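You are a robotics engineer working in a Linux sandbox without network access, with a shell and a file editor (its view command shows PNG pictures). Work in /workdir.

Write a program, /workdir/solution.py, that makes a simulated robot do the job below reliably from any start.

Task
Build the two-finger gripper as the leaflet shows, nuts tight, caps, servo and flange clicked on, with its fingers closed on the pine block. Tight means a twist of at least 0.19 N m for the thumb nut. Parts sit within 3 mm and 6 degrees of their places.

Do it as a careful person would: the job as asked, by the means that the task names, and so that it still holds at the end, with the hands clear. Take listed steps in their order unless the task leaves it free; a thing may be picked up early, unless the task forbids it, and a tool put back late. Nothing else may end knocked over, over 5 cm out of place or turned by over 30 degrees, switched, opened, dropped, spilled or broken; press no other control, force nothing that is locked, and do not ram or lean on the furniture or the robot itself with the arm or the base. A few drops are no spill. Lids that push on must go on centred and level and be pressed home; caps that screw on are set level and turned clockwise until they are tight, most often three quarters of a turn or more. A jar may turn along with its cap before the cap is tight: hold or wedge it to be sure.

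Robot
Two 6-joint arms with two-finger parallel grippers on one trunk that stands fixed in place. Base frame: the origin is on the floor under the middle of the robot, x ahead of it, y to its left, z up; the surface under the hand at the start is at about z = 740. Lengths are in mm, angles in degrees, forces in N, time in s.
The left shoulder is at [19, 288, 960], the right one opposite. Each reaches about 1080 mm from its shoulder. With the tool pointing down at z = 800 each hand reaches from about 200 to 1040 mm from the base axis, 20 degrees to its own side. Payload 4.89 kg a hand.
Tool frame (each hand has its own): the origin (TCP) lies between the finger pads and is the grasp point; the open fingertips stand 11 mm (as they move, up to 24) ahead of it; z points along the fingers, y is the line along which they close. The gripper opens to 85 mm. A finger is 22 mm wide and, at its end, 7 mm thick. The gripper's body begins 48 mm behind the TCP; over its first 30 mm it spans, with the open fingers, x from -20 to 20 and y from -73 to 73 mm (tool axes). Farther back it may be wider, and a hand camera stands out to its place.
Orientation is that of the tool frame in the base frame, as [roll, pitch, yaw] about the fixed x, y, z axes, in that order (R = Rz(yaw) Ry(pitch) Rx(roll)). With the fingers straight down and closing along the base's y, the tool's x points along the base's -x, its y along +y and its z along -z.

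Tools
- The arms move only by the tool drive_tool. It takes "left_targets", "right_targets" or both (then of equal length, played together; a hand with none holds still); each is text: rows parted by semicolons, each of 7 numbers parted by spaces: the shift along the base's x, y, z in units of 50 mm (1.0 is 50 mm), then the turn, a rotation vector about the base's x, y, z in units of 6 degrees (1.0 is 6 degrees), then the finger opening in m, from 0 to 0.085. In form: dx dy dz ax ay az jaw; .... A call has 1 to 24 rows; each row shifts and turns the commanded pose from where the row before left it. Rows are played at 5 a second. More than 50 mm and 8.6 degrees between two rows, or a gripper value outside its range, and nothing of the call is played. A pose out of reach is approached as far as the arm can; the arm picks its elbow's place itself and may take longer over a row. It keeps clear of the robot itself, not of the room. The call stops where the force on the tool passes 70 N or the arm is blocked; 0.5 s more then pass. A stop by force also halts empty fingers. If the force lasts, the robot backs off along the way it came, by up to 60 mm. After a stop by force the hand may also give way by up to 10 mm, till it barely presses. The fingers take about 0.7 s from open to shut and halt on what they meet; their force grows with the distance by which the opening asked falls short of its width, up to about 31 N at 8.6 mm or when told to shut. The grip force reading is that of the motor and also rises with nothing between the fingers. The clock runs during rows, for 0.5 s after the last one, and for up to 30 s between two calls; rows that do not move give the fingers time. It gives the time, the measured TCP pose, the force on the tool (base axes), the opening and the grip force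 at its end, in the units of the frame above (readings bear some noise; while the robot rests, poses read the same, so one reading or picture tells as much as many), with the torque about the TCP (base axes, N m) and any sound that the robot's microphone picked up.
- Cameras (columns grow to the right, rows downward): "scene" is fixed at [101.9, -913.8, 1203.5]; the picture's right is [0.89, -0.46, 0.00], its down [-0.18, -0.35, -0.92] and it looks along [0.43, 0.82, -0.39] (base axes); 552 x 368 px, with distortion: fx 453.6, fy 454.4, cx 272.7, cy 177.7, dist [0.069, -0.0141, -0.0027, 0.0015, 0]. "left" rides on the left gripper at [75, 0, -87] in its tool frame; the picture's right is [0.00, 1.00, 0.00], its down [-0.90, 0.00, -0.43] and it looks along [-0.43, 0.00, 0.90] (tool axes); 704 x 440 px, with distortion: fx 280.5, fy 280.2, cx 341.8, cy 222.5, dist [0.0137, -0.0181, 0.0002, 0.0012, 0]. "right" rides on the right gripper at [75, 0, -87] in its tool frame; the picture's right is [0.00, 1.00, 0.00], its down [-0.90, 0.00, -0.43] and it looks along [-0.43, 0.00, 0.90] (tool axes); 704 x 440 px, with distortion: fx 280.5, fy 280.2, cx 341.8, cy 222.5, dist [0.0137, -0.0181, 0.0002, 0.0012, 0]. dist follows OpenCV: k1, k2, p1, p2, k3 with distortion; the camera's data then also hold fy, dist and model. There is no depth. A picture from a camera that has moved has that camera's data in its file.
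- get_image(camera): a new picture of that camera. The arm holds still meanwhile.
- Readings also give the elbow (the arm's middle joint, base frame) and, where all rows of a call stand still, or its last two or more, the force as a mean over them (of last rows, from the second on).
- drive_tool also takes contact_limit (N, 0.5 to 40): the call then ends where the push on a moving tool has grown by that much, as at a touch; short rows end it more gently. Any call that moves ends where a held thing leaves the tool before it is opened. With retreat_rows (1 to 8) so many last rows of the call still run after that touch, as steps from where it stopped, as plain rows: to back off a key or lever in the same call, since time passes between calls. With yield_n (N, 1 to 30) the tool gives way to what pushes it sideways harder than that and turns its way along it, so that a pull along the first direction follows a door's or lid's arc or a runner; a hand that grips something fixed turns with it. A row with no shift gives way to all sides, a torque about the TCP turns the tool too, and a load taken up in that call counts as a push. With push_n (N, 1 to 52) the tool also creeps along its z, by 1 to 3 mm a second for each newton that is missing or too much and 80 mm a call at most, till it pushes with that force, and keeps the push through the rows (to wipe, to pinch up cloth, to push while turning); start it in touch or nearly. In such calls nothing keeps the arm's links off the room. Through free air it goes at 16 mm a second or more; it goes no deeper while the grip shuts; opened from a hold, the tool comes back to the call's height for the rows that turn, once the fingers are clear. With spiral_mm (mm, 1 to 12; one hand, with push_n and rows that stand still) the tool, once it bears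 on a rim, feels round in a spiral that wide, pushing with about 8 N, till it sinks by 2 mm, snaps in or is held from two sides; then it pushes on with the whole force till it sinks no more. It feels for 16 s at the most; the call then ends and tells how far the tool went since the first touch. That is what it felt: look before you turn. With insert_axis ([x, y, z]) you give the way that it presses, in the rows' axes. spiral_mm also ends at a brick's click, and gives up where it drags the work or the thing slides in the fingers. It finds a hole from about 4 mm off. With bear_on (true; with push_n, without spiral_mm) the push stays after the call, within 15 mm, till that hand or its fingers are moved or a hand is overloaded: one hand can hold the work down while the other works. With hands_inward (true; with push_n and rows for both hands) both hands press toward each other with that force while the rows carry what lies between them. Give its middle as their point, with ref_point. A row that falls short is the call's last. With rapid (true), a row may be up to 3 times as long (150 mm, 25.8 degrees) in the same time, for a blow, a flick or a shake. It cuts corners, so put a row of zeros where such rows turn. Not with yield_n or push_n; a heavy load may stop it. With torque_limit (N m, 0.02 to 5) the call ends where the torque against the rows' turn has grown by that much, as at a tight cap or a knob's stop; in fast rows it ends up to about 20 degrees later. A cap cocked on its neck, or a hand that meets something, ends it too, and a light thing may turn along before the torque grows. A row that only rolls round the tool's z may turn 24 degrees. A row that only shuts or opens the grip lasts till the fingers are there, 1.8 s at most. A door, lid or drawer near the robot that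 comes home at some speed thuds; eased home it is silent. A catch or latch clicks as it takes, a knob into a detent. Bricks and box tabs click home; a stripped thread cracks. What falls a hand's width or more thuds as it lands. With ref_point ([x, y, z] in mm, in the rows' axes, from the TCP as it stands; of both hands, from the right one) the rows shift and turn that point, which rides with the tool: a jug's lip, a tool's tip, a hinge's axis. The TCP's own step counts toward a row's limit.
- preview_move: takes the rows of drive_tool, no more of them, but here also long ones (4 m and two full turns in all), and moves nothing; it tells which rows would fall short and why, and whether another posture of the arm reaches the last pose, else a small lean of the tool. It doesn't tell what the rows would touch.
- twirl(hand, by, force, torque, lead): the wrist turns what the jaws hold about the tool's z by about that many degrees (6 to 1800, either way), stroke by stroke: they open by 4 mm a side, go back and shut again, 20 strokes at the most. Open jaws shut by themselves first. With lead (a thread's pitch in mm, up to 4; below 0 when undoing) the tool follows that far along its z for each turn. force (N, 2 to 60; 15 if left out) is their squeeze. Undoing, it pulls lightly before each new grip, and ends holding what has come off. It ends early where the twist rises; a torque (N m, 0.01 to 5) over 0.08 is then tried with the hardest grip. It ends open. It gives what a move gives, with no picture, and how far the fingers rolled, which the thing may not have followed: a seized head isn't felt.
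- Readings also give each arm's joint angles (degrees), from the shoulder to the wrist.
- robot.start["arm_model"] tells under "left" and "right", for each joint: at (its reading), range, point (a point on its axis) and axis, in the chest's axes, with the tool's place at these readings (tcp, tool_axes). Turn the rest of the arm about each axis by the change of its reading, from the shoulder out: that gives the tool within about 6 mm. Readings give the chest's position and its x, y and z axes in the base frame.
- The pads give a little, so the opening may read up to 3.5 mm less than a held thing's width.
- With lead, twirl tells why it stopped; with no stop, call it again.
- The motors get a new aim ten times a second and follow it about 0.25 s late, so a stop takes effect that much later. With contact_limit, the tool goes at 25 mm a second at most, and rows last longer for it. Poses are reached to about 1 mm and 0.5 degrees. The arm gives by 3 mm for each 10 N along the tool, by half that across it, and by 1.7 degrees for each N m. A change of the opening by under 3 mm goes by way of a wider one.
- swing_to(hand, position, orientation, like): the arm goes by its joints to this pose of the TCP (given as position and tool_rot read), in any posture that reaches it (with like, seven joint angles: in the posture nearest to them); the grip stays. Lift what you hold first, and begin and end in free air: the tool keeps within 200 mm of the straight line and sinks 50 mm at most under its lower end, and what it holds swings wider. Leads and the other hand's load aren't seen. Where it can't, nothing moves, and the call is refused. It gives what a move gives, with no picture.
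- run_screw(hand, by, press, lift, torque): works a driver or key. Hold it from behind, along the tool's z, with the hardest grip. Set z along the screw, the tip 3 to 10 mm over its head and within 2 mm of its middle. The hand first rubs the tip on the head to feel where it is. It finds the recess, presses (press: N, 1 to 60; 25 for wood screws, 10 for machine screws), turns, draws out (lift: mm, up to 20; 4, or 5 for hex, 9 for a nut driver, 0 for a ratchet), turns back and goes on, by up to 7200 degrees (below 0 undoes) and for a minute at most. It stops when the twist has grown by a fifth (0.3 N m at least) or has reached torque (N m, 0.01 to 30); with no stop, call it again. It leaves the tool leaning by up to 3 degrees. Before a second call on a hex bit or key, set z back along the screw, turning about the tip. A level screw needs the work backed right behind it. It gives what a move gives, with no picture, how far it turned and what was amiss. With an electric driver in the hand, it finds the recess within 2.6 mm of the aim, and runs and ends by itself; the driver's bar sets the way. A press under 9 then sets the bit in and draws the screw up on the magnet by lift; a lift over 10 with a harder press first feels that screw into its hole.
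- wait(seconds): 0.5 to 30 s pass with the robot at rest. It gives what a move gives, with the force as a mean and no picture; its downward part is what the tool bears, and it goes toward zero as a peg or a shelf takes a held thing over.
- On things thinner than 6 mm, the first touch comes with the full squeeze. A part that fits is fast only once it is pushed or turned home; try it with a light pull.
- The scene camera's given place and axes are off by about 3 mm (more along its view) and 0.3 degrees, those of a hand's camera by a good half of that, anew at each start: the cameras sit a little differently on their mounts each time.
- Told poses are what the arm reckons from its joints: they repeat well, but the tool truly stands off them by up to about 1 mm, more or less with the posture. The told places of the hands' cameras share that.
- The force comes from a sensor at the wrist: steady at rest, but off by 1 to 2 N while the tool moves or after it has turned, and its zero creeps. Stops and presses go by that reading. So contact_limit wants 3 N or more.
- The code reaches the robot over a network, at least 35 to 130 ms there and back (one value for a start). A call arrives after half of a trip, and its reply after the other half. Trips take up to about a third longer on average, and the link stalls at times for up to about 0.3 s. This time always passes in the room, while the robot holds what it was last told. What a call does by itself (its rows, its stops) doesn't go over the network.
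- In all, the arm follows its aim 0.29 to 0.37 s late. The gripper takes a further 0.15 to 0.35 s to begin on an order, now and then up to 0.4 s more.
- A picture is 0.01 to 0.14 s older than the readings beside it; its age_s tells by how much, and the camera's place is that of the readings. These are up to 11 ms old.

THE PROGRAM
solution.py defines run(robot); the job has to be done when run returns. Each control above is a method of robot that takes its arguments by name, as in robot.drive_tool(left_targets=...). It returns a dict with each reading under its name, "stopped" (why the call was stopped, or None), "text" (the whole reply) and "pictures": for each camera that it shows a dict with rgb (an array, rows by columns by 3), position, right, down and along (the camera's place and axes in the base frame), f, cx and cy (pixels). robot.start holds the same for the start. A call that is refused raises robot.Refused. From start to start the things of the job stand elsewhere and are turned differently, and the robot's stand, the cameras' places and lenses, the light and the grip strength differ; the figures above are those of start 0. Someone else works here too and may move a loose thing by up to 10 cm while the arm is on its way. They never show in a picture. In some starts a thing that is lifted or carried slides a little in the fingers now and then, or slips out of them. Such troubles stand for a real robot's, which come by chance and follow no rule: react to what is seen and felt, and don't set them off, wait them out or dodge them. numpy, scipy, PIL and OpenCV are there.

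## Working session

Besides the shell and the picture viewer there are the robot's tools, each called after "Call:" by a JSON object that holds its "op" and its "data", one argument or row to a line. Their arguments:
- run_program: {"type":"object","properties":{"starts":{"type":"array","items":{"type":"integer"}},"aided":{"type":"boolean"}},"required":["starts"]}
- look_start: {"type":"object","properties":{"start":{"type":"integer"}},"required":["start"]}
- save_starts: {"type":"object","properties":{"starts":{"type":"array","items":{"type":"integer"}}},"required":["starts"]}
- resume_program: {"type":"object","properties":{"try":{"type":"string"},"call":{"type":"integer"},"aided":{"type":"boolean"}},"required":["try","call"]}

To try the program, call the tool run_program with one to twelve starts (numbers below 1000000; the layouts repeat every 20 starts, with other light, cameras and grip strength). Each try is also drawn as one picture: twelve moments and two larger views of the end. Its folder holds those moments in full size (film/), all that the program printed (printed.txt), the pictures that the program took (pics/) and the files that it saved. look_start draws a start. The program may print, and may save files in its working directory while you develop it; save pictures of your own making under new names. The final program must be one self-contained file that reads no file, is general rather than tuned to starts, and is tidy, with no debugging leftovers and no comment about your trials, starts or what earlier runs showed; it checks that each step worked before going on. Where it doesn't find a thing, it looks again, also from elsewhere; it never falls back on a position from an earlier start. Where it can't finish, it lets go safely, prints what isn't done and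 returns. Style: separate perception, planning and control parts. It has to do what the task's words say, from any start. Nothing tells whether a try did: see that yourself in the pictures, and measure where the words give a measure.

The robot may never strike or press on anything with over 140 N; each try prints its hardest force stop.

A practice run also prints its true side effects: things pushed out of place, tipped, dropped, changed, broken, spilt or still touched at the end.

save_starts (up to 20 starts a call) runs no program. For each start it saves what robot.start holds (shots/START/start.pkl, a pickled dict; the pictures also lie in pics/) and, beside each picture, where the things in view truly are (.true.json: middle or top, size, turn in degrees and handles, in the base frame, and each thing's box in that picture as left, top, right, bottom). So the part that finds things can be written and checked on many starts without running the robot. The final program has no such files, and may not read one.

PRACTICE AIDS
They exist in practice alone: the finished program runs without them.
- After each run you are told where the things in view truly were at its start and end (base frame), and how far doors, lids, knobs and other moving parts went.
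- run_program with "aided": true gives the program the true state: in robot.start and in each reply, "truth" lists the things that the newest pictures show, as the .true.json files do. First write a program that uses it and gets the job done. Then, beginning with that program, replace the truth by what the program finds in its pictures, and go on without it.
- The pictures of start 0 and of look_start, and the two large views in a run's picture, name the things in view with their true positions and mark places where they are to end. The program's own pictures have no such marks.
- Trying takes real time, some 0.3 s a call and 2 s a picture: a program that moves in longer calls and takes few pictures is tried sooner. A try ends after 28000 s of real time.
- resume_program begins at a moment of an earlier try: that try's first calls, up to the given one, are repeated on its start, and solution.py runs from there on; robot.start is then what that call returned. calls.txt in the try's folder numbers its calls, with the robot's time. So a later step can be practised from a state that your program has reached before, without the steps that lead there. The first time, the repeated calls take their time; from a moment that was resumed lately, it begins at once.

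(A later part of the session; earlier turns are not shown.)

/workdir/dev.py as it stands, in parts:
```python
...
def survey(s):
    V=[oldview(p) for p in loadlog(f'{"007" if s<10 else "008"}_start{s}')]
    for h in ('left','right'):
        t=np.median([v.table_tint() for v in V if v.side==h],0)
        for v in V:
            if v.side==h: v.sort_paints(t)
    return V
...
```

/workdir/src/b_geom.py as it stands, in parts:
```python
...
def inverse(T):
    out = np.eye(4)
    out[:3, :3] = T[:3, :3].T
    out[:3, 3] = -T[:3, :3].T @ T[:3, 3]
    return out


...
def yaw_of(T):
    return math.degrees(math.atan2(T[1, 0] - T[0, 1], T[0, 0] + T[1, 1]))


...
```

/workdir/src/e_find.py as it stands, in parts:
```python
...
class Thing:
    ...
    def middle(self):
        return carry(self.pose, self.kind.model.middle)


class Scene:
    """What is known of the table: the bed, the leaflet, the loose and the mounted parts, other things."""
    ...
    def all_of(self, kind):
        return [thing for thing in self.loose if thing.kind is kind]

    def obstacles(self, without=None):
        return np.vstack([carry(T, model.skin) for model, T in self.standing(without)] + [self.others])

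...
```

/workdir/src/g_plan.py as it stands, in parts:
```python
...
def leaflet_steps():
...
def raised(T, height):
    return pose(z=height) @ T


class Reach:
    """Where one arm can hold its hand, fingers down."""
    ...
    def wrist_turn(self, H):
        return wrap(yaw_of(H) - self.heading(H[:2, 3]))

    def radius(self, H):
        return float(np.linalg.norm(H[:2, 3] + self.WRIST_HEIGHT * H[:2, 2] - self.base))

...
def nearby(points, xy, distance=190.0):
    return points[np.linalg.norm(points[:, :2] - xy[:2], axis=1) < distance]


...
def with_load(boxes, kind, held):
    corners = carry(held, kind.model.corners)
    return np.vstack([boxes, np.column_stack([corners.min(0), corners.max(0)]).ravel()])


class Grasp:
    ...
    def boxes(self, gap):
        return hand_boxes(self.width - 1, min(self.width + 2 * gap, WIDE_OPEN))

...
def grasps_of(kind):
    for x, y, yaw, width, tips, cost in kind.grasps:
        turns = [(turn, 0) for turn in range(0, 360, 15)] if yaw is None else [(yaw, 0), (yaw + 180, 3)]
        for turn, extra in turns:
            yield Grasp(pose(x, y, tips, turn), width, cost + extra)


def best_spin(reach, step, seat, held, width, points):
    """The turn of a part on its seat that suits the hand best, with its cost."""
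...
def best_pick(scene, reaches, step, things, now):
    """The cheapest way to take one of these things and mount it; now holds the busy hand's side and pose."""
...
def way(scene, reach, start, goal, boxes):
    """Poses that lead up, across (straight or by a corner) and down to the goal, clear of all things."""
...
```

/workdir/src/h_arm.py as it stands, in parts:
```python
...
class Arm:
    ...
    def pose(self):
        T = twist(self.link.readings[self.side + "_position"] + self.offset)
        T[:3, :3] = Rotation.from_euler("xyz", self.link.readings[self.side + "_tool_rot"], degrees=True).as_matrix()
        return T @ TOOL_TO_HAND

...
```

```bash
cd /workdir; cat src/i_build.py src/z_dev.py make.py dev.py
```

```text
# ======================================================================================
# Control: the job
# ======================================================================================

class Builder:
    TABLE_GUESS = 740.0
    SURVEY_SPOTS = ((675, 170), (410, 170), (410, 520), (675, 520))
    SURVEY_HEIGHT = 320.0

    def __init__(self, robot):
        self.link = Link(robot)
        self.arms = {side: Arm(self.link, side) for side in ("left", "right")}
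        self.arm = self.arms["right"]
        self.scene = None
        self.load = None

    # ---------------------------------------------------------------- getting about

    def boxes(self, arm):
        boxes = hand_boxes(min(arm.jaw, arm.opening, WIDE_OPEN), min(max(arm.jaw, arm.opening), WIDE_OPEN))
        return with_load(boxes, self.load.kind, self.load.held) if self.load and arm is self.arm else boxes

    def travel(self, goal, arm=None, stay_clear=False):
        """Takes a hand over all things to the goal; with stay_clear it stops short where they are near."""
        arm = arm or self.arm
        path = way(self.scene, arm.reach, arm.aim, goal, self.boxes(arm))
        if stay_clear:
            clear = max(clear_height(goal, self.boxes(arm), self.scene.obstacles(), 10), arm.reach.lowest(goal))
            goal = raised(goal, max(0.0, clear - goal[2, 3]))
        if not arm.follow(path, goal):
            raise Trouble(f"the {arm.side} hand didn't get where it was sent")

    def park(self, arm):
        spot = arm.reach.base + (400, arm.reach.side * 200)
        goal = pose(*spot, self.scene.level + 300, arm.reach.heading(spot))
        if np.linalg.norm(goal[:3, 3] - arm.aim[:3, 3]) > 20:
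            self.travel(goal, arm)

    def use(self, side):
        for arm in self.arms.values():
            if arm.side != side:
                self.park(arm)
        self.arm = self.arms[side]
        return self.arm

    def look(self):
        view = self.arm.look()
        view.sort_paints(self.arm.tint)
        return view

    # ---------------------------------------------------------------- getting to know the table

    def prepare(self):
        """Looks over the table, gauges each hand and its camera at the bed, and finds the parts."""
        views = {}
        height = self.TABLE_GUESS + self.SURVEY_HEIGHT
        for arm in self.arms.values():
            arm.jaw = WIDE_OPEN
            arm.lift(height - arm.aim[2, 3], 45)
            views[arm] = []
            for x, y in self.SURVEY_SPOTS:
                arm.go(pose(x, arm.reach.side * y, height))
                views[arm].append(arm.look())
            arm.tint = np.median([view.table_tint() for view in views[arm]], 0)
            for view in views[arm]:
                view.sort_paints(arm.tint)
        self.scene = Scene(sum(views.values(), []), self.TABLE_GUESS)
        beds = {}
        for arm in self.arms.values():
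            self.use(arm.side)
            change, beds[arm] = self.gauge(arm)
            arm.mount = arm.mount @ change
            for view in views[arm]:
                view.place = view.place @ change
        bed = beds[self.arm]
        for arm in self.arms.values():
            arm.offset = carry(bed, (20, 0, 0)) - carry(beds[arm], (20, 0, 0))
            arm.aim = twist(arm.offset) @ arm.aim
            for view in views[arm]:
                view.place, view.hand = twist(arm.offset) @ view.place, twist(arm.offset) @ view.hand
        self.scene = Scene(sum(views.values(), []), bed[2, 3])
        self.scene.bed = bed

    def gauge(self, arm):
        """Touches the bed's plate for its height, then looks at it from four sides."""
        scene = self.scene
        spot = scene.bed @ pose(-45, -22, PLATE + tip_reach(0))
        spot = min((spot, spot @ pose(yaw=180)), key=lambda H: abs(arm.reach.wrist_turn(H)))
        arm.jaw = 0.0
        self.travel(raised(spot, 45))
        if arm.lower(65, 4):
            raise Trouble("the bed wasn't felt where it was seen")
        arm.lift(3)
        arm.lower(8, 3.5, 1)
        bed = raised(scene.bed, arm.pose[2, 3] - spot[2, 3])
        arm.lift(45)
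        arm.jaw = WIDE_OPEN
        views = []
        for turn, x in ((-125, 50), (-40, -30), (45, 60), (130, -20)):
            at = carry(bed, (x, 0, 85))
            self.travel(pose(*at, arm.reach.heading(at) + turn), stay_clear=True)
            views.append(arm.look())
        change, bed, support = calibrate(views, bed, scene.standing()[2:])
        if support < 0.4:
            raise Trouble(f"the {arm.side} camera couldn't be gauged on the bed")
        return change, bed

    def search(self, kind, around=None):
        """Looks for a part from above: round the place where it was, then all over the table."""
        scene = self.scene
        spots = [(x, side * y) for side in (self.arm.reach.side, -self.arm.reach.side) for x, y in self.SURVEY_SPOTS]
        if around is not None:
            spots.insert(0, (min(max(around[0] + 20, 400), 780), around[1]))
        for x, y in spots:
            goal = pose(x, y, scene.level + self.SURVEY_HEIGHT - 40)
            if not (self.arm.reach.allows(goal) and y * self.arm.reach.side > -150):
                self.use("left" if y > 0 else "right")
            self.arm.jaw = WIDE_OPEN
            self.travel(goal, stay_clear=True)
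            scene.update([self.look()])
            if scene.all_of(kind):
                return
        raise Trouble(f"no {kind.name} was found")

    # ---------------------------------------------------------------- taking a part

    def plan_pick(self, step, things, sides):
        reaches = {side: self.arms[side].reach for side in sides}
        return best_pick(self.scene, reaches, step, things, (self.arm.side, self.arm.aim))

    def approach(self, step):
        """Brings an open hand over a part of the step's kind, seen just now; gives the pick."""
        scene, lost_at = self.scene, None
        for _ in range(5):
            if not scene.all_of(step.kind):
                self.search(step.kind, lost_at)
            pick = self.plan_pick(step, scene.all_of(step.kind), self.arms)
            if pick is None:
                raise Trouble(f"no hand reaches the {step.kind.name}")
            arm, lost_at = self.use(pick.side), pick.thing.middle
            arm.jaw = WIDE_OPEN
            self.travel(raised(pick.hand, 55), stay_clear=True)
            scene.update([self.look()], lost_at)
            if pick.thing in scene.loose:
                closer = self.plan_pick(step, [pick.thing], [pick.side])
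                if closer is not None:
                    return closer
        raise Trouble(f"the {step.kind.name} wasn't seen from close by")

    def fetch(self, step):
        pick = self.approach(step)
        arm, grasp, thing = self.arm, pick.grasp, pick.thing
        arm.jaw = min(grasp.width + 2 * pick.gap, WIDE_OPEN)
        above = step.kind.model.high[2] - grasp.pinch[2, 3] + 8
        self.scene.loose.remove(thing)
        self.travel(raised(pick.hand, max(above, 30)))
        arm.settle(pick.hand, 0.6, 3)
        arm.lower(arm.pose[2, 3] - pick.hand[2, 3])
        if arm.pose[2, 3] > pick.hand[2, 3] + 2.5 or not arm.grip(grasp.width):
            arm.set_jaw(grasp.width + 2 * pick.gap)
            arm.lift(max(above, 30))
            self.scene.loose.append(thing)
            raise Trouble(f"the {step.kind.name} wasn't gripped")
        self.load = Load(step.kind, grasp.width, grasp.held(arm.pose, thing.pose))
        arm.lift(20, 10)
        self.load.held = fit_held(self.look(), step.kind, self.load.held)[0]

    # ---------------------------------------------------------------- mounting it

    def line_up(self, step, spin):
        """Looks at the held part and the bed; gives the bed's pose and the hand's pose that seats the part."""
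        arm, scene, load = self.arm, self.scene, self.load
        if not arm.holds(load.width):
            raise Trouble(f"the {step.kind.name} slipped from the hand")
        view = self.look()
        load.held = fit_held(view, load.kind, load.held)[0]
        held = [(load.kind.model, view.hand @ load.held)]
        bed = fit_bed(view, scene, held)[0]
        for name in step.rests_on:
            scene.mounted[name].pose = fit_mounted(view, scene, bed, name, held)[0]
        return bed, bed @ step.seat(scene.mounted) @ pose(yaw=spin) @ inverse(load.held)

    def mount(self, step):
        arm, scene, load = self.arm, self.scene, self.load
        seat = scene.bed @ step.seat(scene.mounted)
        spin = best_spin(arm.reach, step, seat, load.held, load.width, nearby(scene.obstacles(), seat[:2, 3], 260))[1]
        goal = seat @ pose(yaw=spin) @ inverse(load.held)
        self.travel(raised(goal, step.lead_in + 22))
        arm.lower(14)
        bed, goal = self.line_up(step, spin)
        arm.go(raised(goal, step.lead_in + 5))
        arm.settle(goal)
        arm.lower(arm.pose[2, 3] - goal[2, 3] - step.lead_in - 2)
        arm.settle(goal, 0.4)
        arm.lower(step.lead_in + 6, 7, 2)
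        gap = arm.pose[2, 3] - goal[2, 3]
        if step.finish == "screw":
            self.link.call("twirl", hand=arm.side, by=1800, force=15, torque=0.26, lead=2)
            arm.aim, arm.jaw = arm.pose, arm.opening
        elif step.finish == "click":
            arm.lower(gap + 12, 30, 1)
        elif gap > 1.5:
            arm.lower(gap + 5, 15, 1)
            if arm.pose[2, 3] - goal[2, 3] > 1.5:
                raise Trouble(f"the {step.name} doesn't go home")
        scene.mounted[step.name] = Thing(step.kind, step.seat(scene.mounted) @ pose(yaw=spin))
        arm.set_jaw(load.width + 6)
        self.load = None
        arm.lift(step.kind.model.high[2] + 15)
        arm.jaw = WIDE_OPEN
        self.travel(raised(goal, 55), stay_clear=True)
        view = self.look()
        scene.mounted[step.name].pose = fit_mounted(view, scene, fit_bed(view, scene)[0], step.name)[0]

    def build(self, steps):
        for step in steps:
            self.fetch(step)
            self.mount(step)


class Load:
    """A part in the jaws; held is its pose in the hand's frame."""

    def __init__(self, kind, width, held):
        self.kind, self.width, self.held = kind, width, held


def run(robot):
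    builder = Builder(robot)
    try:
        builder.prepare()
        builder.build(leaflet_steps())
    except Trouble as trouble:
        print(f"Not done: {trouble}.")
# ---- development tail (not part of the final program)
import pickle, time, traceback, base64, zlib, sys
np.set_printoptions(precision=2, suppress=True, linewidth=220)
class Dev:
    f = None; views = []; calls = CALL0; step = ''; b = None; t0 = time.time()
def dlog(*a):
    if Dev.f is None: Dev.f = open('trace.txt', 'w')
    print(*a, file=Dev.f, flush=True)
def six(T): return np.append(T[:3, 3], turn_of(T))
def dump_state(b):
    s = b.scene
    return dict(arm=b.arm.side, load=b.load and {**b.load.__dict__, 'kind': b.load.kind.name},
                arms={k: {x: y for x, y in a.__dict__.items() if x not in ('link', 'reach')} for k, a in b.arms.items()},
                extra={k: v for k, v in b.__dict__.items() if k not in ('link', 'arms', 'arm', 'scene', 'load')},
                scene=s and {**s.__dict__, 'loose': [{**t.__dict__, 'kind': t.kind.name} for t in s.loose],
                             'mounted': {n: {**t.__dict__, 'kind': t.kind.name} for n, t in s.mounted.items()}})
def _obj(cls, d):
    o = cls.__new__(cls); o.__dict__.update(d)
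    if 'kind' in d: o.kind = {k.name: k for k in KINDS}[d['kind']]
    return o
def load_scene(d):
    s = _obj(Scene, d); s.loose = [_obj(Thing, t) for t in s.loose]; s.mounted = {n: _obj(Thing, t) for n, t in s.mounted.items()}
    return s
class Tap:
    def __init__(s, robot): s.robot = robot; s.start = robot.start; s.Refused = robot.Refused
    def __getattr__(s, name):
        def call(**k):
            r = getattr(s.robot, name)(**k); Dev.calls += 1
            if name == 'get_image':
                Dev.pic = r['pictures'][k['camera']]; return r
            h = k.get('hand') or ('left' if 'left_targets' in k else 'right' if 'right_targets' in k else Dev.b.arm.side)
            o = {a: b for a, b in k.items() if 'targets' not in a and a != 'hand'}; cmd = ''
            if h + '_targets' in k:
                rows = np.array([x.split() for x in k[h + '_targets'].split(';')], float)
                cmd = f"n{len(rows)} d{rows[:, :3].sum(0) * 50} w{rows[:, 3:6].sum(0) * 6} j{rows[-1, 6] * 1000:.1f}"
            if h + '_position' not in r:
                dlog('  ', Dev.calls, name, r.get('text')); return r
            known = [x for x in r if x.startswith(('left_', 'right_', 'chest')) or x in ('text', 'time_s', 'stopped', 'pictures', 'truth')]
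            more = {x: r[x] for x in r if x not in known}
            txt = [l for l in r['text'].split('\n') if not l.startswith(('left_', 'right_', 'chest', 'time_s'))]
            T = twist(r[h + '_position']); T[:3, :3] = Rotation.from_euler('xyz', r[h + '_tool_rot'], degrees=True).as_matrix(); T = T @ TOOL_TO_HAND
            dlog('  ', Dev.calls, f"t{r['time_s']}", h[0], name if name != 'drive_tool' else '', cmd, o or '', '->', T[:3, 3], f"y{yaw_of(T):.1f}", 'F', r[h + '_ft_force'],
                 'M', r[h + '_moment'], 'o', r[h + '_opening'], r[h + '_gripper_force'], 'STOP' if r['stopped'] else '', ' | '.join(txt) if (txt and (r['stopped'] or more or name != 'drive_tool' or o.get('push_n'))) else '')
            return r
        return call
def wrap_fn(owner, name, show):
    g = owner[name] if isinstance(owner, dict) else getattr(owner, name)
    def h(*a, **k):
        r = g(*a, **k); show(r, *a, **k); return r
    if isinstance(owner, dict): owner[name] = h
    else: setattr(owner, name, h)
def _look(v, arm):
    p = {k: Dev.pic[k] for k in ('f', 'fy', 'cx', 'cy', 'dist')}
    p.update(png=cv2.imencode('.png', v.rgb)[1].tobytes(), place=v.place, hand=v.hand, opening=v.opening, side=arm.side, step=Dev.step, call=Dev.calls, state=dump_state(Dev.b),
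             caller=[sys._getframe(k).f_code.co_name for k in (2, 3)])
    with open('views.pkl', 'ab') as f: pickle.dump(p, f)
    dlog('  ', Dev.calls, 'LOOK', len(Dev.views), p['caller']); Dev.views.append(0)
def hook():
    G = globals()
    wrap_fn(Arm, 'look', _look)
    wrap_fn(G, 'calibrate', lambda r, *a: dlog('CAL', six(r[0]), six(r[1]), f'{r[2]:.2f}'))
    wrap_fn(G, 'fit_bed', lambda r, v, s, *a: dlog(' bed', six(inverse(pose(*v.hand[:2, 3], s.level)) @ r[0] @ inverse(s.bed) @ pose(*v.hand[:2, 3], s.level)), f'{r[1]:.2f}'))
    wrap_fn(G, 'fit_mounted', lambda r, v, s, b, n, *a, **k: dlog(' mounted', n, r[0][:3, 3], f'{yaw_of(r[0]):.2f}', 'was', s.mounted[n].pose[:3, 3], f'{yaw_of(s.mounted[n].pose):.2f}', f'{r[1]:.2f}'))
    wrap_fn(G, 'fit_held', lambda r, v, k, h, *a, **kw: dlog(' held', six(pose(z=tip_reach(v.opening) - 4) @ r[0] @ inverse(h) @ pose(z=4 - tip_reach(v.opening))), f'{r[1]:.2f}'))
    wrap_fn(G, 'best_pick', lambda r, *a, **k: r and dlog(' pick', r.side, r.thing.middle, f'yaw {yaw_of(r.hand):.0f} cost {r.cost:.1f} gap {r.gap} pinch', r.grasp.pinch[:3, 3], f'{yaw_of(r.grasp.pinch):.0f}'))
    wrap_fn(Arm, 'settle', lambda r, arm, goal, *a, **k: dlog(' settled', (goal - arm.pose)[:3, 3], turn_of(goal @ inverse(arm.pose))))
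    wrap_fn(Builder, 'line_up', lambda r, b, *a, **k: dlog(' goal', r[1][:3, 3] - b.arm.offset, f'{yaw_of(r[1]):.2f} tilt {tilt_of(r[1]):.2f}'))
    init = Trouble.__init__
    def tinit(self, *a): dlog('TROUBLE', Dev.calls, *a); print('trouble', Dev.calls, *a); init(self, *a)
    Trouble.__init__ = tinit
    build = Builder.build
    def stepwise(self, steps):
        for step in steps:
            if step.name in self.scene.mounted: continue
            if step.name == STOP_AT: raise SystemExit
            Dev.step = step.name
            with open('states.pkl', 'ab') as f: pickle.dump((step.name, Dev.calls, dump_state(self)), f)
            dlog('STEP', step.name, 'call', Dev.calls, f'real {time.time() - Dev.t0:.0f} cpu {time.process_time():.0f}')
            build(self, [step])
        Dev.step = 'end'
        with open('states.pkl', 'ab') as f: pickle.dump(('end', Dev.calls, dump_state(self)), f)
        dlog('STEP end call', Dev.calls)
    Builder.build = stepwise
    binit = Builder.__init__
    def newinit(self, robot):
        Dev.b = self
        if not STATE: return binit(self, robot)
        d = pickle.loads(zlib.decompress(base64.b64decode(STATE)))
        self.link = Link(robot); self.arms = {}
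        for k, a in d['arms'].items():
            self.arms[k] = _obj(Arm, a); self.arms[k].link = self.link; self.arms[k].reach = Reach((60, 420 if k == 'left' else -420))
        self.arm = self.arms[d['arm']]; self.scene = load_scene(d['scene']); self.load = d['load'] and _obj(Load, d['load']); self.__dict__.update(d['extra'])
        self.prepare = lambda: None
    Builder.__init__ = newinit
plain_run = run
def run(robot):
    hook()
    try: (EXPERIMENT or plain_run)(Tap(robot))
    except SystemExit: pass
    except Exception:
        dlog(traceback.format_exc()); print(traceback.format_exc()[-900:])
    print('calls', Dev.calls, 'step', Dev.step, f'real {time.time() - Dev.t0:.0f}')
EXPERIMENT = None
"""make.py [final] | [stop=NAME] [from=RUN:STEP] [exp=FILE]"""
import sys,glob,pickle,base64,zlib
A=dict(a.split('=',1) if '=' in a else (a,1) for a in sys.argv[1:])
parts=[open(f).read().strip('\n') for f in sorted(glob.glob('/workdir/src/[a-y]_*.py'))]
s=parts[0]+'\n\n\n'+'\n\n\n'.join(parts[1:])+'\n'
if 'final' not in A:
    state,call='',0
    if 'from' in A:
        run,step=A['from'].split(':'); f=open(f'/workdir/runs/{run}/states.pkl','rb')
        while True:
            n,call,d=pickle.load(f)
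            if n==step: break
        state=base64.b64encode(zlib.compress(pickle.dumps(d))).decode(); print('resume',run,'call',call)
    s+=f'\n\nSTATE={state!r}\nCALL0={call}\nSTOP_AT={A.get("stop")!r}\n'+open('/workdir/src/z_dev.py').read()
    if 'exp' in A: s+=open(A['exp']).read()
open('/workdir/solution.py','w').write(s); compile(s,'s','exec'); print(len(s.split('\n')),'lines')
import sys,pickle,glob,time,json
for f in sorted(glob.glob('/workdir/src/[a-y]_*.py')): exec(compile(open(f).read(),f,'exec'))
from devlib import loadlog,sheet
from PIL import Image
np.set_printoptions(precision=2,suppress=True,linewidth=200)
def oldview(p):
    H=np.eye(4); H[:3,:3]=p['R']; H[:3,3]=p['tcp']; H=H@TOOL_TO_HAND
    T=np.eye(4); u,_,vt=np.linalg.svd(np.column_stack([p['right'],p['down'],p['along']])); T[:3,:3]=u@vt; T[:3,3]=p['position']
    v=View(p,T,H,p['opening']); v.side=p['hand']; v.tag=p['tag']; return v
def survey(s):
    V=[oldview(p) for p in loadlog(f'{"007" if s<10 else "008"}_start{s}')]
    for h in ('left','right'):
        t=np.median([v.table_tint() for v in V if v.side==h],0)
        for v in V:
            if v.side==h: v.sort_paints(t)
    return V
def overlay(v,items,size=500,full=False,gamma=.7):
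    ms=[EdgeMatch(v,m,inverse(v.place)@T,2,[(a,inverse(v.place)@b) for a,b in o]) for m,T,o in items]
    uv=np.vstack([m.uv for m in ms])
    if len(uv)==0: return np.zeros((size,size,3),np.uint8)
    c=(uv.max(0)+uv.min(0))/2; r=np.ptp(uv,axis=0).max()/2+10; dim=np.array([size,size]); s=size/2/r
    if full: c=np.array([352,220.]); s=size/704; dim=np.array([size,int(440*s)])
    im=cv2.warpAffine(v.rgb,np.array([[s,0,dim[0]/2-s*c[0]],[0,s,dim[1]/2-s*c[1]]]),tuple(int(d) for d in dim),flags=cv2.INTER_CUBIC)
    im=(255*(im/255.)**gamma).astype(np.uint8)
    for m in ms:
        for p,o,st in zip(m.uv,m.offset,m.strength):
            q=(p-c)*s+dim/2; cv2.circle(im,(int(q[0]*8),int(q[1]*8)),6,(0,255,255) if abs(o)<.7 and st>.3 else (255,0,255),-1,cv2.LINE_AA,3)
    return im
```

```bash
cd /workdir; cat src/d_view.py src/f_close.py
```

```text
# ======================================================================================
# Perception: pictures and the fitting of models to their edges
# ======================================================================================

def ramp(value, start, end):
    return np.clip((value - start) / (end - start), 0, 1)


def log_colours(rgb):
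    """Red and blue against green, and the brightness, as logarithms."""
    level = np.log(rgb + 6)
    return level[..., 0] - level[..., 1], level[..., 2] - level[..., 1], level.mean(-1)


class View:
    """A picture with its lens; place is the camera's pose (x right, y down, z along)."""

    def __init__(self, picture, place, hand, opening):
        self.rgb = np.ascontiguousarray(picture["rgb"][..., :3])
        self.height, self.width = self.rgb.shape[:2]
        self.focal = np.array([picture["f"], picture.get("fy", picture["f"])], float)
        self.centre = np.array([picture["cx"], picture["cy"]], float)
        self.lens = np.array(picture.get("dist", np.zeros(5)), float)
        self.place, self.hand, self.opening = place, hand, opening
        smooth = cv2.GaussianBlur(self.rgb.astype(np.float32), (0, 0), 0.6)
        root = np.sqrt(smooth + 12)
        self.tones = root + 0.8 * (root - root.mean(2, keepdims=True))
        self.free = ~self._own_fingers()
        self.paints = None

    def _own_fingers(self):
        canvas = np.zeros((self.height, self.width), np.uint8)
        boxes = hand_boxes(self.opening, self.opening)[5:]
        lumps = [list(itertools.product(b[:2], b[2:4], b[4:])) for b in boxes]
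        lumps += [lump + [(x, math.copysign(y, lump[0][1]), 62) for x in (-14, 14) for y in (30, 70)]
                  for lump in lumps[-2:]]
        lumps.append(list(itertools.product((-20, 20), (-25, 25), (54, 70))))
        for lump in lumps:
            fill(canvas, cv2.convexHull(self.project(carry(self.hand, lump)).astype(np.float32))[:, 0], 1)
        return cv2.dilate(canvas, np.ones((5, 5), np.uint8)) > 0

    def table_tint(self):
        a, b, _ = log_colours(cv2.blur(self.rgb, (5, 5))[self.free].astype(np.float32))
        counts, a_bins, b_bins = np.histogram2d(a, b, 30, [[-0.55, 0.05], [-0.5, 0.1]])
        counts = cv2.GaussianBlur(counts * (a_bins[1:, None] + b_bins[None, 1:] < -0.2), (0, 0), 1)
        i, j = np.unravel_index(counts.argmax(), counts.shape)
        near = np.hypot(a - a_bins[i] - 0.01, b - b_bins[j] - 0.01) < 0.06
        return np.array([np.median(a[near]), np.median(b[near])])

    def sort_paints(self, tint):
        """How well each pixel goes with each paint, given the tint that the table has in this camera."""
        a, b, light = log_colours(cv2.GaussianBlur(self.rgb.astype(np.float32), (0, 0), 0.8))
        a, b = a - tint[0], b - tint[1]
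        table = (np.hypot(a, b) < 0.07) & self.free
        light = light - np.median(light[table if table.sum() > 500 else self.free])
        depth = np.hypot(a - 0.23, b - 0.17)
        hue = np.degrees(np.arctan2(b - 0.17, a - 0.23))
        grey = np.maximum(ramp(depth, 0.2, 0.11), ramp(light, -0.8, -1.1) * ramp(depth, 0.45, 0.3))
        paints = {GREEN: ramp(np.hypot(a + 0.03, b + 0.02), 0.23, 0.15),
                  RED: ramp(depth, 0.45, 0.75) * ramp(np.abs(hue + 8), 32, 22),
                  BLUE: ramp(depth, 0.33, 0.55) * ramp(np.abs(hue - 142), 42, 30),
                  WARM: ramp(depth, 0.2, 0.32) * ramp(np.abs(hue + 74), 42, 32),
                  PALE: grey * ramp(light, 0.0, 0.3), METAL: grey * ramp(light, -0.4, -0.1),
                  DARK: grey * ramp(light, 0.35, 0.1)}
        self.paints = {paint: share.astype(np.float32) for paint, share in paints.items()}

    def pixels(self, q):
        """Pixels of points given in the camera's frame; those out of its field land far outside."""
        depth = np.maximum(q[..., 2], 1e-3)
        x, y = q[..., 0] / depth, q[..., 1] / depth
        r = np.minimum(x * x + y * y, 3.0)
        k1, k2, p1, p2, k3 = self.lens
        gain = 1 + r * (k1 + r * (k2 + r * k3))
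        xc, yc = np.clip(x, -2, 2), np.clip(y, -2, 2)
        uv = np.stack([x * gain + 2 * p1 * xc * yc + p2 * (r + 2 * xc * xc),
                       y * gain + 2 * p2 * xc * yc + p1 * (r + 2 * yc * yc)], -1)
        return np.clip(uv * self.focal + self.centre, -3000, 3000)

    def project(self, points):
        return self.pixels(carry(inverse(self.place), points))

    def on_level(self, uv, z):
        """The points at height z that these pixels look at."""
        matrix = np.array([[self.focal[0], 0, self.centre[0]], [0, self.focal[1], self.centre[1]], [0, 0, 1]])
        flat = cv2.undistortPoints(np.array(uv, float).reshape(-1, 1, 2), matrix, self.lens).reshape(-1, 2)
        rays = np.column_stack([flat, np.ones(len(flat))]) @ self.place[:3, :3].T
        return self.place[:3, 3] + rays * ((z - self.place[2, 3]) / np.minimum(rays[:, 2:], -1e-3))

    def shows(self, uv, border=4, free=None):
        u, v = np.round(uv[..., 0]).astype(int), np.round(uv[..., 1]).astype(int)
        inside = (u >= border) & (u < self.width - border) & (v >= border) & (v < self.height - border)
        free = self.free if free is None else free
        return inside & free[np.clip(v, 0, self.height - 1), np.clip(u, 0, self.width - 1)]

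    def covered_by(self, things):
        """The pixels that these (model, pose) pairs take up."""
        canvas = np.zeros((self.height, self.width), np.uint8)
        for model, T in things:
            model.draw(canvas, lambda points, T=T: self.project(carry(T, points)), 1)
        return canvas > 0


def sample(image, uv):
    uv = uv.astype(np.float32)
    return cv2.remap(image, uv[..., 0], uv[..., 1], cv2.INTER_LINEAR, borderMode=cv2.BORDER_REPLICATE)


class EdgeMatch:
    """The picture's edges next to those of a model that stands at a pose in the camera's frame."""

    def __init__(self, view, model, T, reach, others=()):
        self.view = view
        index, weight = model.seen_from(inverse(T)[:3, 3])
        q = carry(T, model.points[index])
        uv = view.pixels(q)
        keep = view.shows(uv)
        for other, placed in others:
            back = inverse(placed)
            keep[keep] = ~other.hides(carry(back, q[keep]), back[:3, 3])
        along_edge = view.pixels(q + 0.2 * model.tangents[index] @ T[:3, :3].T) - uv
        size = np.linalg.norm(along_edge, axis=1)
        keep &= size > 0.02
        self.index, self.uv = index[keep], uv[keep]
        self.points = model.points[self.index]
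        along_edge = along_edge[keep] / size[keep, None]
        self.normal = along_edge[:, ::-1] * [1, -1]
        self.expected = weight[keep] * np.minimum(1, size[keep] / size.max(initial=1e-6) * 2.5)
        self.offset = self.strength = self.weight = np.zeros(0)
        if len(self.index):
            self._search(along_edge, reach)

    def _search(self, along_edge, reach):
        half = int(math.ceil(reach * 2)) + 2
        steps = np.arange(-half, half + 1) * 0.5
        line = self.uv[:, None] + steps[:, None] * self.normal[:, None]
        profile = sum(sample(self.view.tones, line + k * along_edge[:, None]) for k in (-1.0, 0.0, 1.0)) / 3
        slope = np.linalg.norm(profile[:, 2:] - profile[:, :-2], axis=2)
        steps = steps[1:-1]
        middle = slope[:, 1:-1]
        peaks = (middle >= slope[:, :-2]) & (middle > slope[:, 2:])
        merit = peaks * np.sqrt(middle) * np.exp(-0.5 * (steps[1:-1] / (1.1 * reach)) ** 2)
        best = merit.argmax(1) + 1
        rows = np.arange(len(best))
        a, b, c = slope[rows, best - 1], slope[rows, best], slope[rows, best + 1]
        self.offset = steps[best] + 0.25 * np.clip((a - c) / np.minimum(a - 2 * b + c, -1e-6), -1, 1)
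        self.strength = np.where(merit.max(1) > 0, b * b / (b * b + 0.45 ** 2), 0)
        self.weight = self.expected * self.strength

    def errors(self, T):
        return ((self.view.pixels(carry(T, self.points)) - self.uv) * self.normal).sum(1) - self.offset

    def support(self, width=0.9):
        """How much of the expected edge length has an edge right on it, and that length."""
        return float((self.weight * np.exp(-0.5 * (self.offset / width) ** 2)).sum()), float(self.expected.sum())


def fit_edges(layout, spread, reaches=(5, 3, 2, 1.5), start=None):
    """Fits parameters so that models lie on the pictures' edges.

    layout(parameters) lists (view, model, pose in the camera's frame, hiding things); spread is
    how far each parameter is expected from zero. Gives the parameters and the share of edges met.
    """
    spread = np.array(spread, float)
    x = np.zeros(len(spread)) if start is None else np.array(start, float)
    for reach in reaches:
        matches = [EdgeMatch(view, model, T, reach, others) for view, model, T, others in layout(x)]
        weight = np.concatenate([m.weight for m in matches])
        if weight.sum() < 3:
            return x, 0.0

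        def errors(p, matches=matches):
            return np.concatenate([m.errors(item[2]) for m, item in zip(matches, layout(p))])

        base = errors(x)
        slopes = np.column_stack([(errors(x + 0.02 * e) - base) / 0.02 for e in np.eye(len(x))])
        step = np.zeros(len(x))
        for scale in (0.8, 0.5, 0.35, 0.25, 0.25):
            w = weight / (1 + ((base + slopes @ step) / (scale * reach)) ** 2)
            normal = slopes.T @ (slopes * w[:, None]) + np.diag(1 / spread ** 2)
            step = -np.linalg.solve(normal, slopes.T @ (w * base) + x / spread ** 2)
        x = x + step
    met = np.sum([EdgeMatch(view, model, T, 2, others).support() for view, model, T, others in layout(x)], 0)
    return x, met[0] / max(met[1], 1e-6)


def fit_pose(views, model, T, spread, reaches=(5, 3, 2, 1.5), others=(), about=None):
    """Refines a pose; spread gives three shifts and three turns in the frame about (else the pose's own)."""
    about = T if about is None else about
    rest = inverse(about) @ T
    cameras = [inverse(view.place) for view in views]
    hiding = [[(other, camera @ placed) for other, placed in others] for camera in cameras]
    free = np.flatnonzero(spread)

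    def moved(x):
        change = np.zeros(6)
        change[free] = x
        return about @ twist(change[:3], change[3:]) @ rest

    def layout(x):
        placed = moved(x)
        return [(view, model, camera @ placed, hide) for view, camera, hide in zip(views, cameras, hiding)]

    x, support = fit_edges(layout, np.array(spread, float)[free], reaches)
    return moved(x), support
# ======================================================================================
# Perception: the camera's mount, the bed and the held part from close by
# ======================================================================================

def calibrate(views, bed, beside):
    """The change of the camera's pose on its mount, and the bed's pose, that make all views agree."""
    def placed(x):
        return twist(x[:3], x[3:6]), bed @ pose(x[6], x[7], 0, x[8])

    def layout(x):
        change, T = placed(x)
        cameras = [inverse(view.place @ change) for view in views]
        return [(view, BED, camera @ T, [(model, camera @ P) for model, P in beside])
                for view, camera in zip(views, cameras)]

    x, support = fit_edges(layout, [3] * 3 + [0.4] * 3 + [6, 6, 2], (10, 7, 4, 3, 2, 1.5))
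    return placed(x) + (support,)


def fit_bed(view, scene, held=()):
    """The bed's pose as this picture has it, which takes up the arm's errors at this posture."""
    hiding = scene.standing()[2:] + list(held)
    hiding = [(model, T) for model, T in hiding if np.linalg.norm(T[:2, 3] - scene.bed[:2, 3]) < 330]
    below = pose(*view.hand[:2, 3], scene.level + PLATE)
    return fit_pose([view], BED, scene.bed, (1, 1, 0.5, 0.08, 0.08, 0.25), (5, 3, 2, 1.5), hiding, below)


def fit_mounted(view, scene, bed, name, held=()):
    """A mounted part's pose in the bed's frame, and the share of its edges met."""
    thing = scene.mounted[name]
    hiding = [(other.kind.model, bed @ other.pose) for other in scene.mounted.values() if other is not thing]
    swings = thing.kind in (RED_GEAR, BLUE_GEAR, LINK, PINION)
    spread = (0.1, 0.1, 0, 0, 0, 2) if swings else (1, 1, 0, 0, 0, 0.5 if thing.kind.period else 0)
    T, support = fit_pose([view], thing.kind.model, bed @ thing.pose, spread, (6, 4, 2, 1.5),
                          hiding + [(BED, bed)] + list(held))
    return inverse(bed) @ T, support


def fit_held(view, kind, held):
    """A held part's pose in the hand's frame, and the share of its edges met."""
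    pinch = view.hand @ pose(z=4 - tip_reach(view.opening))
    spin = 0 if not kind.period else 3 if kind is PINION else 0.4
    T, support = fit_pose([view], kind.model, view.hand @ held, (1, 0.3, 0.3, 0.2, 0.7, spin), (5, 3, 2, 1.5),
                          about=pinch)
    return inverse(view.hand) @ T, support
```

```bash
cd /workdir; cat src/e_find.py; cat t10.py
```

```text
# ======================================================================================
# Perception: finding things on the table
# ======================================================================================

FAIR_GRADE, SURE_GRADE = 0.54, 0.7


def body_and_ring(stencil):
    """A stencil's painted pixels, and those round it and in its holes."""
    solid = (stencil > 0) & (stencil != HOLE)
    return solid & (stencil != MIRROR), (cv2.dilate(solid.astype(np.uint8), np.ones((7, 7), np.uint8)) > 0) & ~solid


class Chart:
    """The paints that one or more pictures agree on, laid out on a level plane."""

    def __init__(self, views, level, low, high, cell, paints, free=None):
        self.level, self.low, self.cell = level, np.array(low, float), cell
        x, y = np.meshgrid(np.arange(low[0], high[0], cell), np.arange(low[1], high[1], cell))
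        self.points = np.stack([x, y, np.full_like(x, level)], -1)
        self.seen = np.zeros(x.shape, bool)
        self.shares = {paint: np.full(x.shape, float(paint != GREEN), np.float32) for paint in paints}
        for view in views:
            uv = view.project(self.points)
            shown = view.shows(uv, 1, free)
            self.seen |= shown
            for paint, share in self.shares.items():
                merge = np.maximum if paint == GREEN else np.minimum
                share[shown] = merge(share, sample(view.paints[paint], uv))[shown]
        for share in self.shares.values():
            share[~self.seen] = 0

    def taken_by(self, things):
        """The cells under these (model, pose) pairs and next to them."""
        canvas = np.zeros(self.seen.shape, np.uint8)
        for model, T in things:
            model.draw(canvas, lambda points, T=T: (carry(T, points)[:, :2] - self.low) / self.cell, 1)
        return cv2.dilate(canvas, np.ones((7, 7))) > 0

    def flat(self, points, eye):
        """Where points fall on the plane as the eye sees them."""
        return eye[:2] + (points[..., :2] - eye[:2]) * (self.level - eye[2]) / (points[..., 2:] - eye[2])

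    def match(self, model, near, eye, yaws, half):
        """For each yaw the best (score, pose) of a model that stands about at the point near."""
        paints = model.paints
        image = np.dstack([self.shares[paint] for paint in paints])
        centred = pose(*-model.middle[:2])
        found = []
        for yaw in yaws:
            T = pose(*near, yaw) @ centred
            stencil = model.draw(np.zeros((2 * half + 1, 2 * half + 1), np.uint8),
                                 lambda points, T=T: (self.flat(carry(T, points), eye) - near[:2]) / self.cell + half)
            body, ring = body_and_ring(stencil)
            layers = np.dstack([(stencil == paint) / max(body.sum(), 1) for paint in paints])
            layers[..., 0] -= ring / max(ring.sum(), 1)
            _, score, _, at = cv2.minMaxLoc(cv2.matchTemplate(image, layers.astype(np.float32), cv2.TM_CCORR))
            found.append((score, pose(*(self.low + (np.array(at) + half) * self.cell), near[2], yaw) @ centred))
        return found


def likeness(view, model, T, free):
    """How well the paints in and round a model's place go with it, and how much of it shows."""
    uv = view.project(carry(T, model.corners))
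    low, high = np.floor(uv.min(0)).astype(int) - 5, np.ceil(uv.max(0)).astype(int) + 6
    if (high < 0).any() or (low > (view.width, view.height)).any() or (high - low).max() > 1200:
        return 0.0, 0.0
    stencil = model.draw(np.zeros((high - low)[::-1], np.uint8), lambda points: view.project(carry(T, points)) - low)
    body, ring = body_and_ring(stencil)
    grid = np.stack(np.meshgrid(np.arange(low[0], high[0]), np.arange(low[1], high[1])), -1)
    shown = view.shows(grid, 1, free)
    if (body & shown).sum() < 20:
        return 0.0, 0.0
    shares = [(paint, sample(view.paints[paint], grid)) for paint in model.paints]
    inside = sum(share[(stencil == paint) & shown].sum() for paint, share in shares) / (body & shown).sum()
    around = shares[0][1][ring & shown].sum() / max((ring & shown).sum(), 1)
    return float(inside - around), float((body & shown).sum() / body.sum())


class Thing:
    def __init__(self, kind, T):
        self.kind, self.pose = kind, T

    @property
    def middle(self):
        return carry(self.pose, self.kind.model.middle)


class Scene:
    """What is known of the table: the bed, the leaflet, the loose and the mounted parts, other things."""

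    def __init__(self, views, level):
        self.level, self.loose, self.mounted = level, [], {}
        self.bed = self._find_bed(views)
        chart = self._whole_table(views, (GREEN,))
        self.leaflet = self._find_leaflet(views, chart)
        green = cv2.morphologyEx((chart.shares[GREEN] > 0.8).astype(np.uint8), cv2.MORPH_OPEN, np.ones((5, 5)))
        self.table = cv2.convexHull(chart.points[green > 0][:, :2].astype(np.float32))
        self.others = np.zeros((0, 3))
        self.update(views)
        self.note_others(views)
        self.loose = [thing for thing in self.loose if self._apart_from_others(thing)]

    def _whole_table(self, views, paints):
        return Chart(views, self.level + 5, (100, -950), (1250, 950), 4, paints)

    def _find_bed(self, views):
        chart = self._whole_table(views, BED.paints)
        near, above = np.array([600, 0, self.level]), np.array([600, 0, 1e6])
        found = chart.match(BED, near, above, range(0, 360, 4), int(BED.radius / chart.cell) + 5)
        return fit_pose(views, BED, max(found, key=lambda item: item[0])[1], (9, 9, 0, 0, 0, 3), (7, 5, 3, 2))[0]

    def _find_leaflet(self, views, chart):
        """Looks for its lower edge: table in front of it and at both ends, none behind it."""
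        image = (2 * chart.shares[GREEN] - 1) * (chart.seen & ~chart.taken_by([(BED, self.bed)]))
        end, half, found = LEAFLET.high[1], 64, []
        strips = [(-16, -4, -end, end, 1), (4, 24, -end, end, -1), (4, 50, end + 5, end + 17, 0.4),
                  (4, 50, -end - 17, -end - 5, 0.4)]
        for yaw in range(-45, 46, 2):
            kernel = np.zeros((2 * half + 1, 2 * half + 1), np.float32)
            for *box, weight in strips:
                strip = np.zeros(kernel.shape, np.uint8)
                fill(strip, rectangle(*box) @ pose(yaw=yaw)[:2, :2].T / chart.cell + half, 1)
                kernel += strip / strip.sum() * weight
            _, score, _, at = cv2.minMaxLoc(cv2.filter2D(image, -1, kernel, borderType=cv2.BORDER_CONSTANT))
            found.append((score, pose(*(chart.low + np.array(at) * chart.cell), self.level, yaw)))
        return fit_pose(views, LEAFLET, max(found, key=lambda item: item[0])[1], (6, 6, 0, 0, 0, 2), (5, 3, 2))[0]

    def fixtures(self):
        return [(BED, self.bed), (LEAFLET, self.leaflet)] + [(thing.kind.model, self.bed @ thing.pose)
                                                             for thing in self.mounted.values()]

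    def standing(self, without=None):
        return self.fixtures() + [(thing.kind.model, thing.pose) for thing in self.loose if thing is not without]

    def all_of(self, kind):
        return [thing for thing in self.loose if thing.kind is kind]

    def obstacles(self, without=None):
        return np.vstack([carry(T, model.skin) for model, T in self.standing(without)] + [self.others])

    def note_others(self, views):
        """Keeps what stands on the table and is no part of the kit, as a tall obstacle."""
        chart = self._whole_table(views, (GREEN,))
        table = np.zeros(chart.seen.shape, np.uint8)
        fill(table, (self.table[:, 0] - chart.low) / chart.cell, 1)
        inside = (cv2.erode(table, np.ones((9, 9))) > 0) & ~chart.taken_by(self.standing())
        odd = (inside & chart.seen & (chart.shares[GREEN] < 0.4)).astype(np.uint8)
        self.others = chart.points[cv2.morphologyEx(odd, cv2.MORPH_OPEN, np.ones((9, 9))) > 0] + (0, 0, 80)

    def _apart_from_others(self, thing):
        return not len(self.others) or np.linalg.norm(self.others[:, :2] - thing.middle[:2], axis=1).min() > 8

    def judge(self, views, kind, T, known=None):
        """Fits a part to the picture that shows it best; gives its pose and a grade, None if hidden."""
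        model, middle = kind.model, carry(T, kind.model.middle)
        beside = [(m, P) for m, P in self.standing(known)
                  if np.linalg.norm(carry(P, m.middle) - middle) < m.radius + model.radius + 130]
        for view in sorted(views, key=lambda v: np.linalg.norm(v.place[:3, 3] - middle))[:4]:
            free = view.free & ~view.covered_by(beside)
            if likeness(view, model, T, free)[1] > (0.6 if len(views) == 1 else 0.85):
                T, support = fit_pose([view], model, T, (5, 5, 0, 0, 0, 8 if kind.period else 0), (5, 3, 2, 1.5),
                                      beside, T @ pose(*model.middle[:2]))
                return T, (likeness(view, model, T, free)[0] + support) / 2
        return T, None

    def update(self, views, near=None):
        """Checks the known parts (near a point) against pictures, drops those gone and adds new ones."""
        for thing in list(self.loose):
            if near is not None and np.linalg.norm(thing.middle[:2] - near[:2]) > 130:
                continue
            T, grade = self.judge(views, thing.kind, thing.pose, thing)
            if grade is not None and grade < FAIR_GRADE:
                self.loose.remove(thing)
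            elif grade is not None:
                thing.pose = T
        doubtful = []
        for _, view, paints, pixels in sorted(self._strange_patches(views), key=lambda patch: patch[0]):
            if self._unexplained(view, pixels):
                grade, thing = self._identify(views, view, paints, pixels)
                if grade > SURE_GRADE:
                    self.loose.append(thing)
                elif grade > FAIR_GRADE:
                    doubtful.append((grade, thing, view, pixels))
        for _, thing, view, pixels in sorted(doubtful, key=lambda item: -item[0]):
            if self._unexplained(view, pixels):
                self.loose.append(thing)

    def _unexplained(self, view, pixels):
        return view.covered_by(self.standing())[pixels[:, 1], pixels[:, 0]].mean() < 0.4

    def _strange_patches(self, views):
        for view in views:
            table = np.zeros(view.free.shape, np.uint8)
            rim = subdivided(self.table[:, 0], 20)
            rim = np.column_stack([rim, np.full(len(rim), self.level)])
            rim = rim[carry(inverse(view.place), rim)[:, 2] > 20]
            fill(table, cv2.convexHull(view.project(rim).astype(np.float32))[:, 0], 1)
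            known = cv2.dilate(view.covered_by(self.standing()).astype(np.uint8), np.ones((5, 5)))
            free = view.free & (table > 0) & (known == 0)
            for paints in ((RED,), (BLUE,), (WARM,), (METAL, DARK)):
                mask = free & (np.max([view.paints[paint] for paint in paints], 0) > 0.5)
                count, labels = cv2.connectedComponents(
                    cv2.morphologyEx(mask.astype(np.uint8), cv2.MORPH_OPEN, np.ones((3, 3))))
                for label in np.flatnonzero(np.bincount(labels.ravel(), minlength=count)[1:] > 35) + 1:
                    pixels = np.argwhere(labels == label)[:, ::-1]
                    off = view.on_level(pixels.mean(0), self.level)[0] - view.place[:3, 3]
                    slant = np.linalg.norm(off[:2]) / -off[2]
                    cut = not view.shows(pixels + np.array([[[3, 3]], [[-3, -3]], [[3, -3]], [[-3, 3]]]), 1).all()
                    if slant < 1.1 and self._apart_from_others(Thing(CAP, pose(*(view.place[:3, 3] + off)))):
                        yield slant + cut, view, paints, pixels

    def _identify(self, views, view, paints, pixels):
        """The part that explains a patch of paint best, with its grade."""
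        eye = view.place[:3, 3]
        free = view.free & ~view.covered_by(self.standing())
        trials = []
        for kind in KINDS:
            model = kind.model
            if model.paints[0] not in paints:
                continue
            spread = view.on_level(pixels, self.level + model.middle[2])[:, :2]
            near = np.append(spread.mean(0), self.level)
            size = view.covered_by([(model, pose(*near) @ pose(*-model.middle[:2]))]).sum()
            if not 0.3 * size < len(pixels) < 3 * size:
                continue
            cell = max(0.7, model.radius / 26)
            half = int((model.radius + 0.7 * model.high[2]) / cell) + 5
            margin = half * cell + 8
            low, high = np.percentile(spread, (12, 88), axis=0)
            chart = Chart([view], self.level + model.middle[2], low - margin, high + margin, cell,
                          model.paints, free)
            found = chart.match(model, near, eye, np.arange(0, max(kind.period, 1), 7.5), half)
            score, best = max(found, key=lambda item: item[0])
            trials.append((score, kind, best))
            turned = [item for item in found if abs(wrap(yaw_of(item[1]) - yaw_of(best))) > 100]
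            if turned:
                score, T = max(turned, key=lambda item: item[0])
                trials.append((score, kind, T))
        top = max([score for score, _, _ in trials], default=0)
        judged = [(kind,) + self.judge(views, kind, T) for score, kind, T in trials if score > max(0.4, top - 0.2)]
        return max([(grade, Thing(kind, T)) for kind, T, grade in judged if grade is not None],
                   key=lambda item: item[0], default=(0, None))
from dev import *
GOOD_GRADE=0.4
import dev; dev.GOOD_GRADE=0.4
ims=[]
for s in (18,14,8,10,5):
    V=survey(s); S=Scene(V,740.)
    for th in S.loose:
        if th.kind is FLANGE:
            v=sorted(V,key=lambda v:np.linalg.norm(v.place[:3,3]-th.middle))[0]
            print(s,th.middle,S.judge(V,FLANGE,th.pose,th)[1],likeness(v,FLANGE.model,th.pose,v.free))
            ims.append(overlay(v,[(FLANGE.model,th.pose,())],250))
            rgb=v.rgb; v.rgb=(np.dstack([v.paints[METAL],v.paints[GREEN],v.paints[DARK]])*255).astype(np.uint8); ims.append(overlay(v,[(FLANGE.model,th.pose,())],250)); v.rgb=rgb
sheet(ims,6,'tmp/o.png')
```

```bash
cd /workdir; cat > t11.py <<'E'
from dev import *
import os
s=int(sys.argv[1])
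V=survey(s); S=Scene(V,740.)
R={'left':Reach((60,420)),'right':Reach((60,-420))}
now=('right',pose(500,-200,1000))
for step in leaflet_steps():
    t=time.time()
    p=best_pick(S,R,step,S.all_of(step.kind),now)
    if p is None:
        print(step.name,'NONE',[(t.middle,yaw_of(t.pose)) for t in S.all_of(step.kind)])
        th=S.all_of(step.kind)[0]; seat=S.bed@step.seat(S.mounted)
        for g in grasps_of(step.kind):
            H=th.pose@g.hand; G=seat@g.hand
            print([(k,round(r.wrist_turn(H)),round(r.radius(H)),round(r.wrist_turn(G)),round(r.radius(G))) for k,r in R.items()])
        break
    seat=S.bed@step.seat(S.mounted); held=inverse(p.grasp.hand)
    S.loose.remove(p.thing)
    c,spin=best_spin(R[p.side],step,seat,held,p.grasp.width,nearby(S.obstacles(),seat[:2,3],260))
    goal=seat@pose(yaw=spin)@inverse(held)
    path=way(S,R[p.side],raised(p.hand,20),raised(goal,30),with_load(p.grasp.boxes(0),step.kind,held))
    print(f'{step.name:18s}{p.side:6s} cost {p.cost:.1f} place {c:.1f} gap {p.gap} pinch',p.grasp.pinch[:3,3],round(yaw_of(p.grasp.pinch)),'at',p.thing.middle[:2],f'turn {R[p.side].wrist_turn(p.hand):.0f}->{R[p.side].wrist_turn(goal):.0f} z {path[0][2,3]:.0f} {time.time()-t:.1f}s')
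    S.mounted[step.name]=Thing(step.kind,step.seat(S.mounted)@pose(yaw=spin)); now=(p.side,goal)
E
python t11.py 0
```

```text
red gear link NONE [(array([ 598.92, -395.14,  754.25]), 4.8804489247748775)]
[('left', 53, 985, -104, 528), ('right', 16, 556, -171, 619)]
[('left', -127, 985, 76, 528), ('right', -164, 556, 9, 619)]
[('left', 53, 987, -104, 528), ('right', 16, 560, -171, 615)]
[('left', -127, 987, 76, 528), ('right', -164, 560, 9, 615)]
[('left', 52, 990, -103, 528), ('right', 16, 566, -171, 609)]
[('left', -128, 990, 77, 528), ('right', -164, 566, 9, 609)]
```

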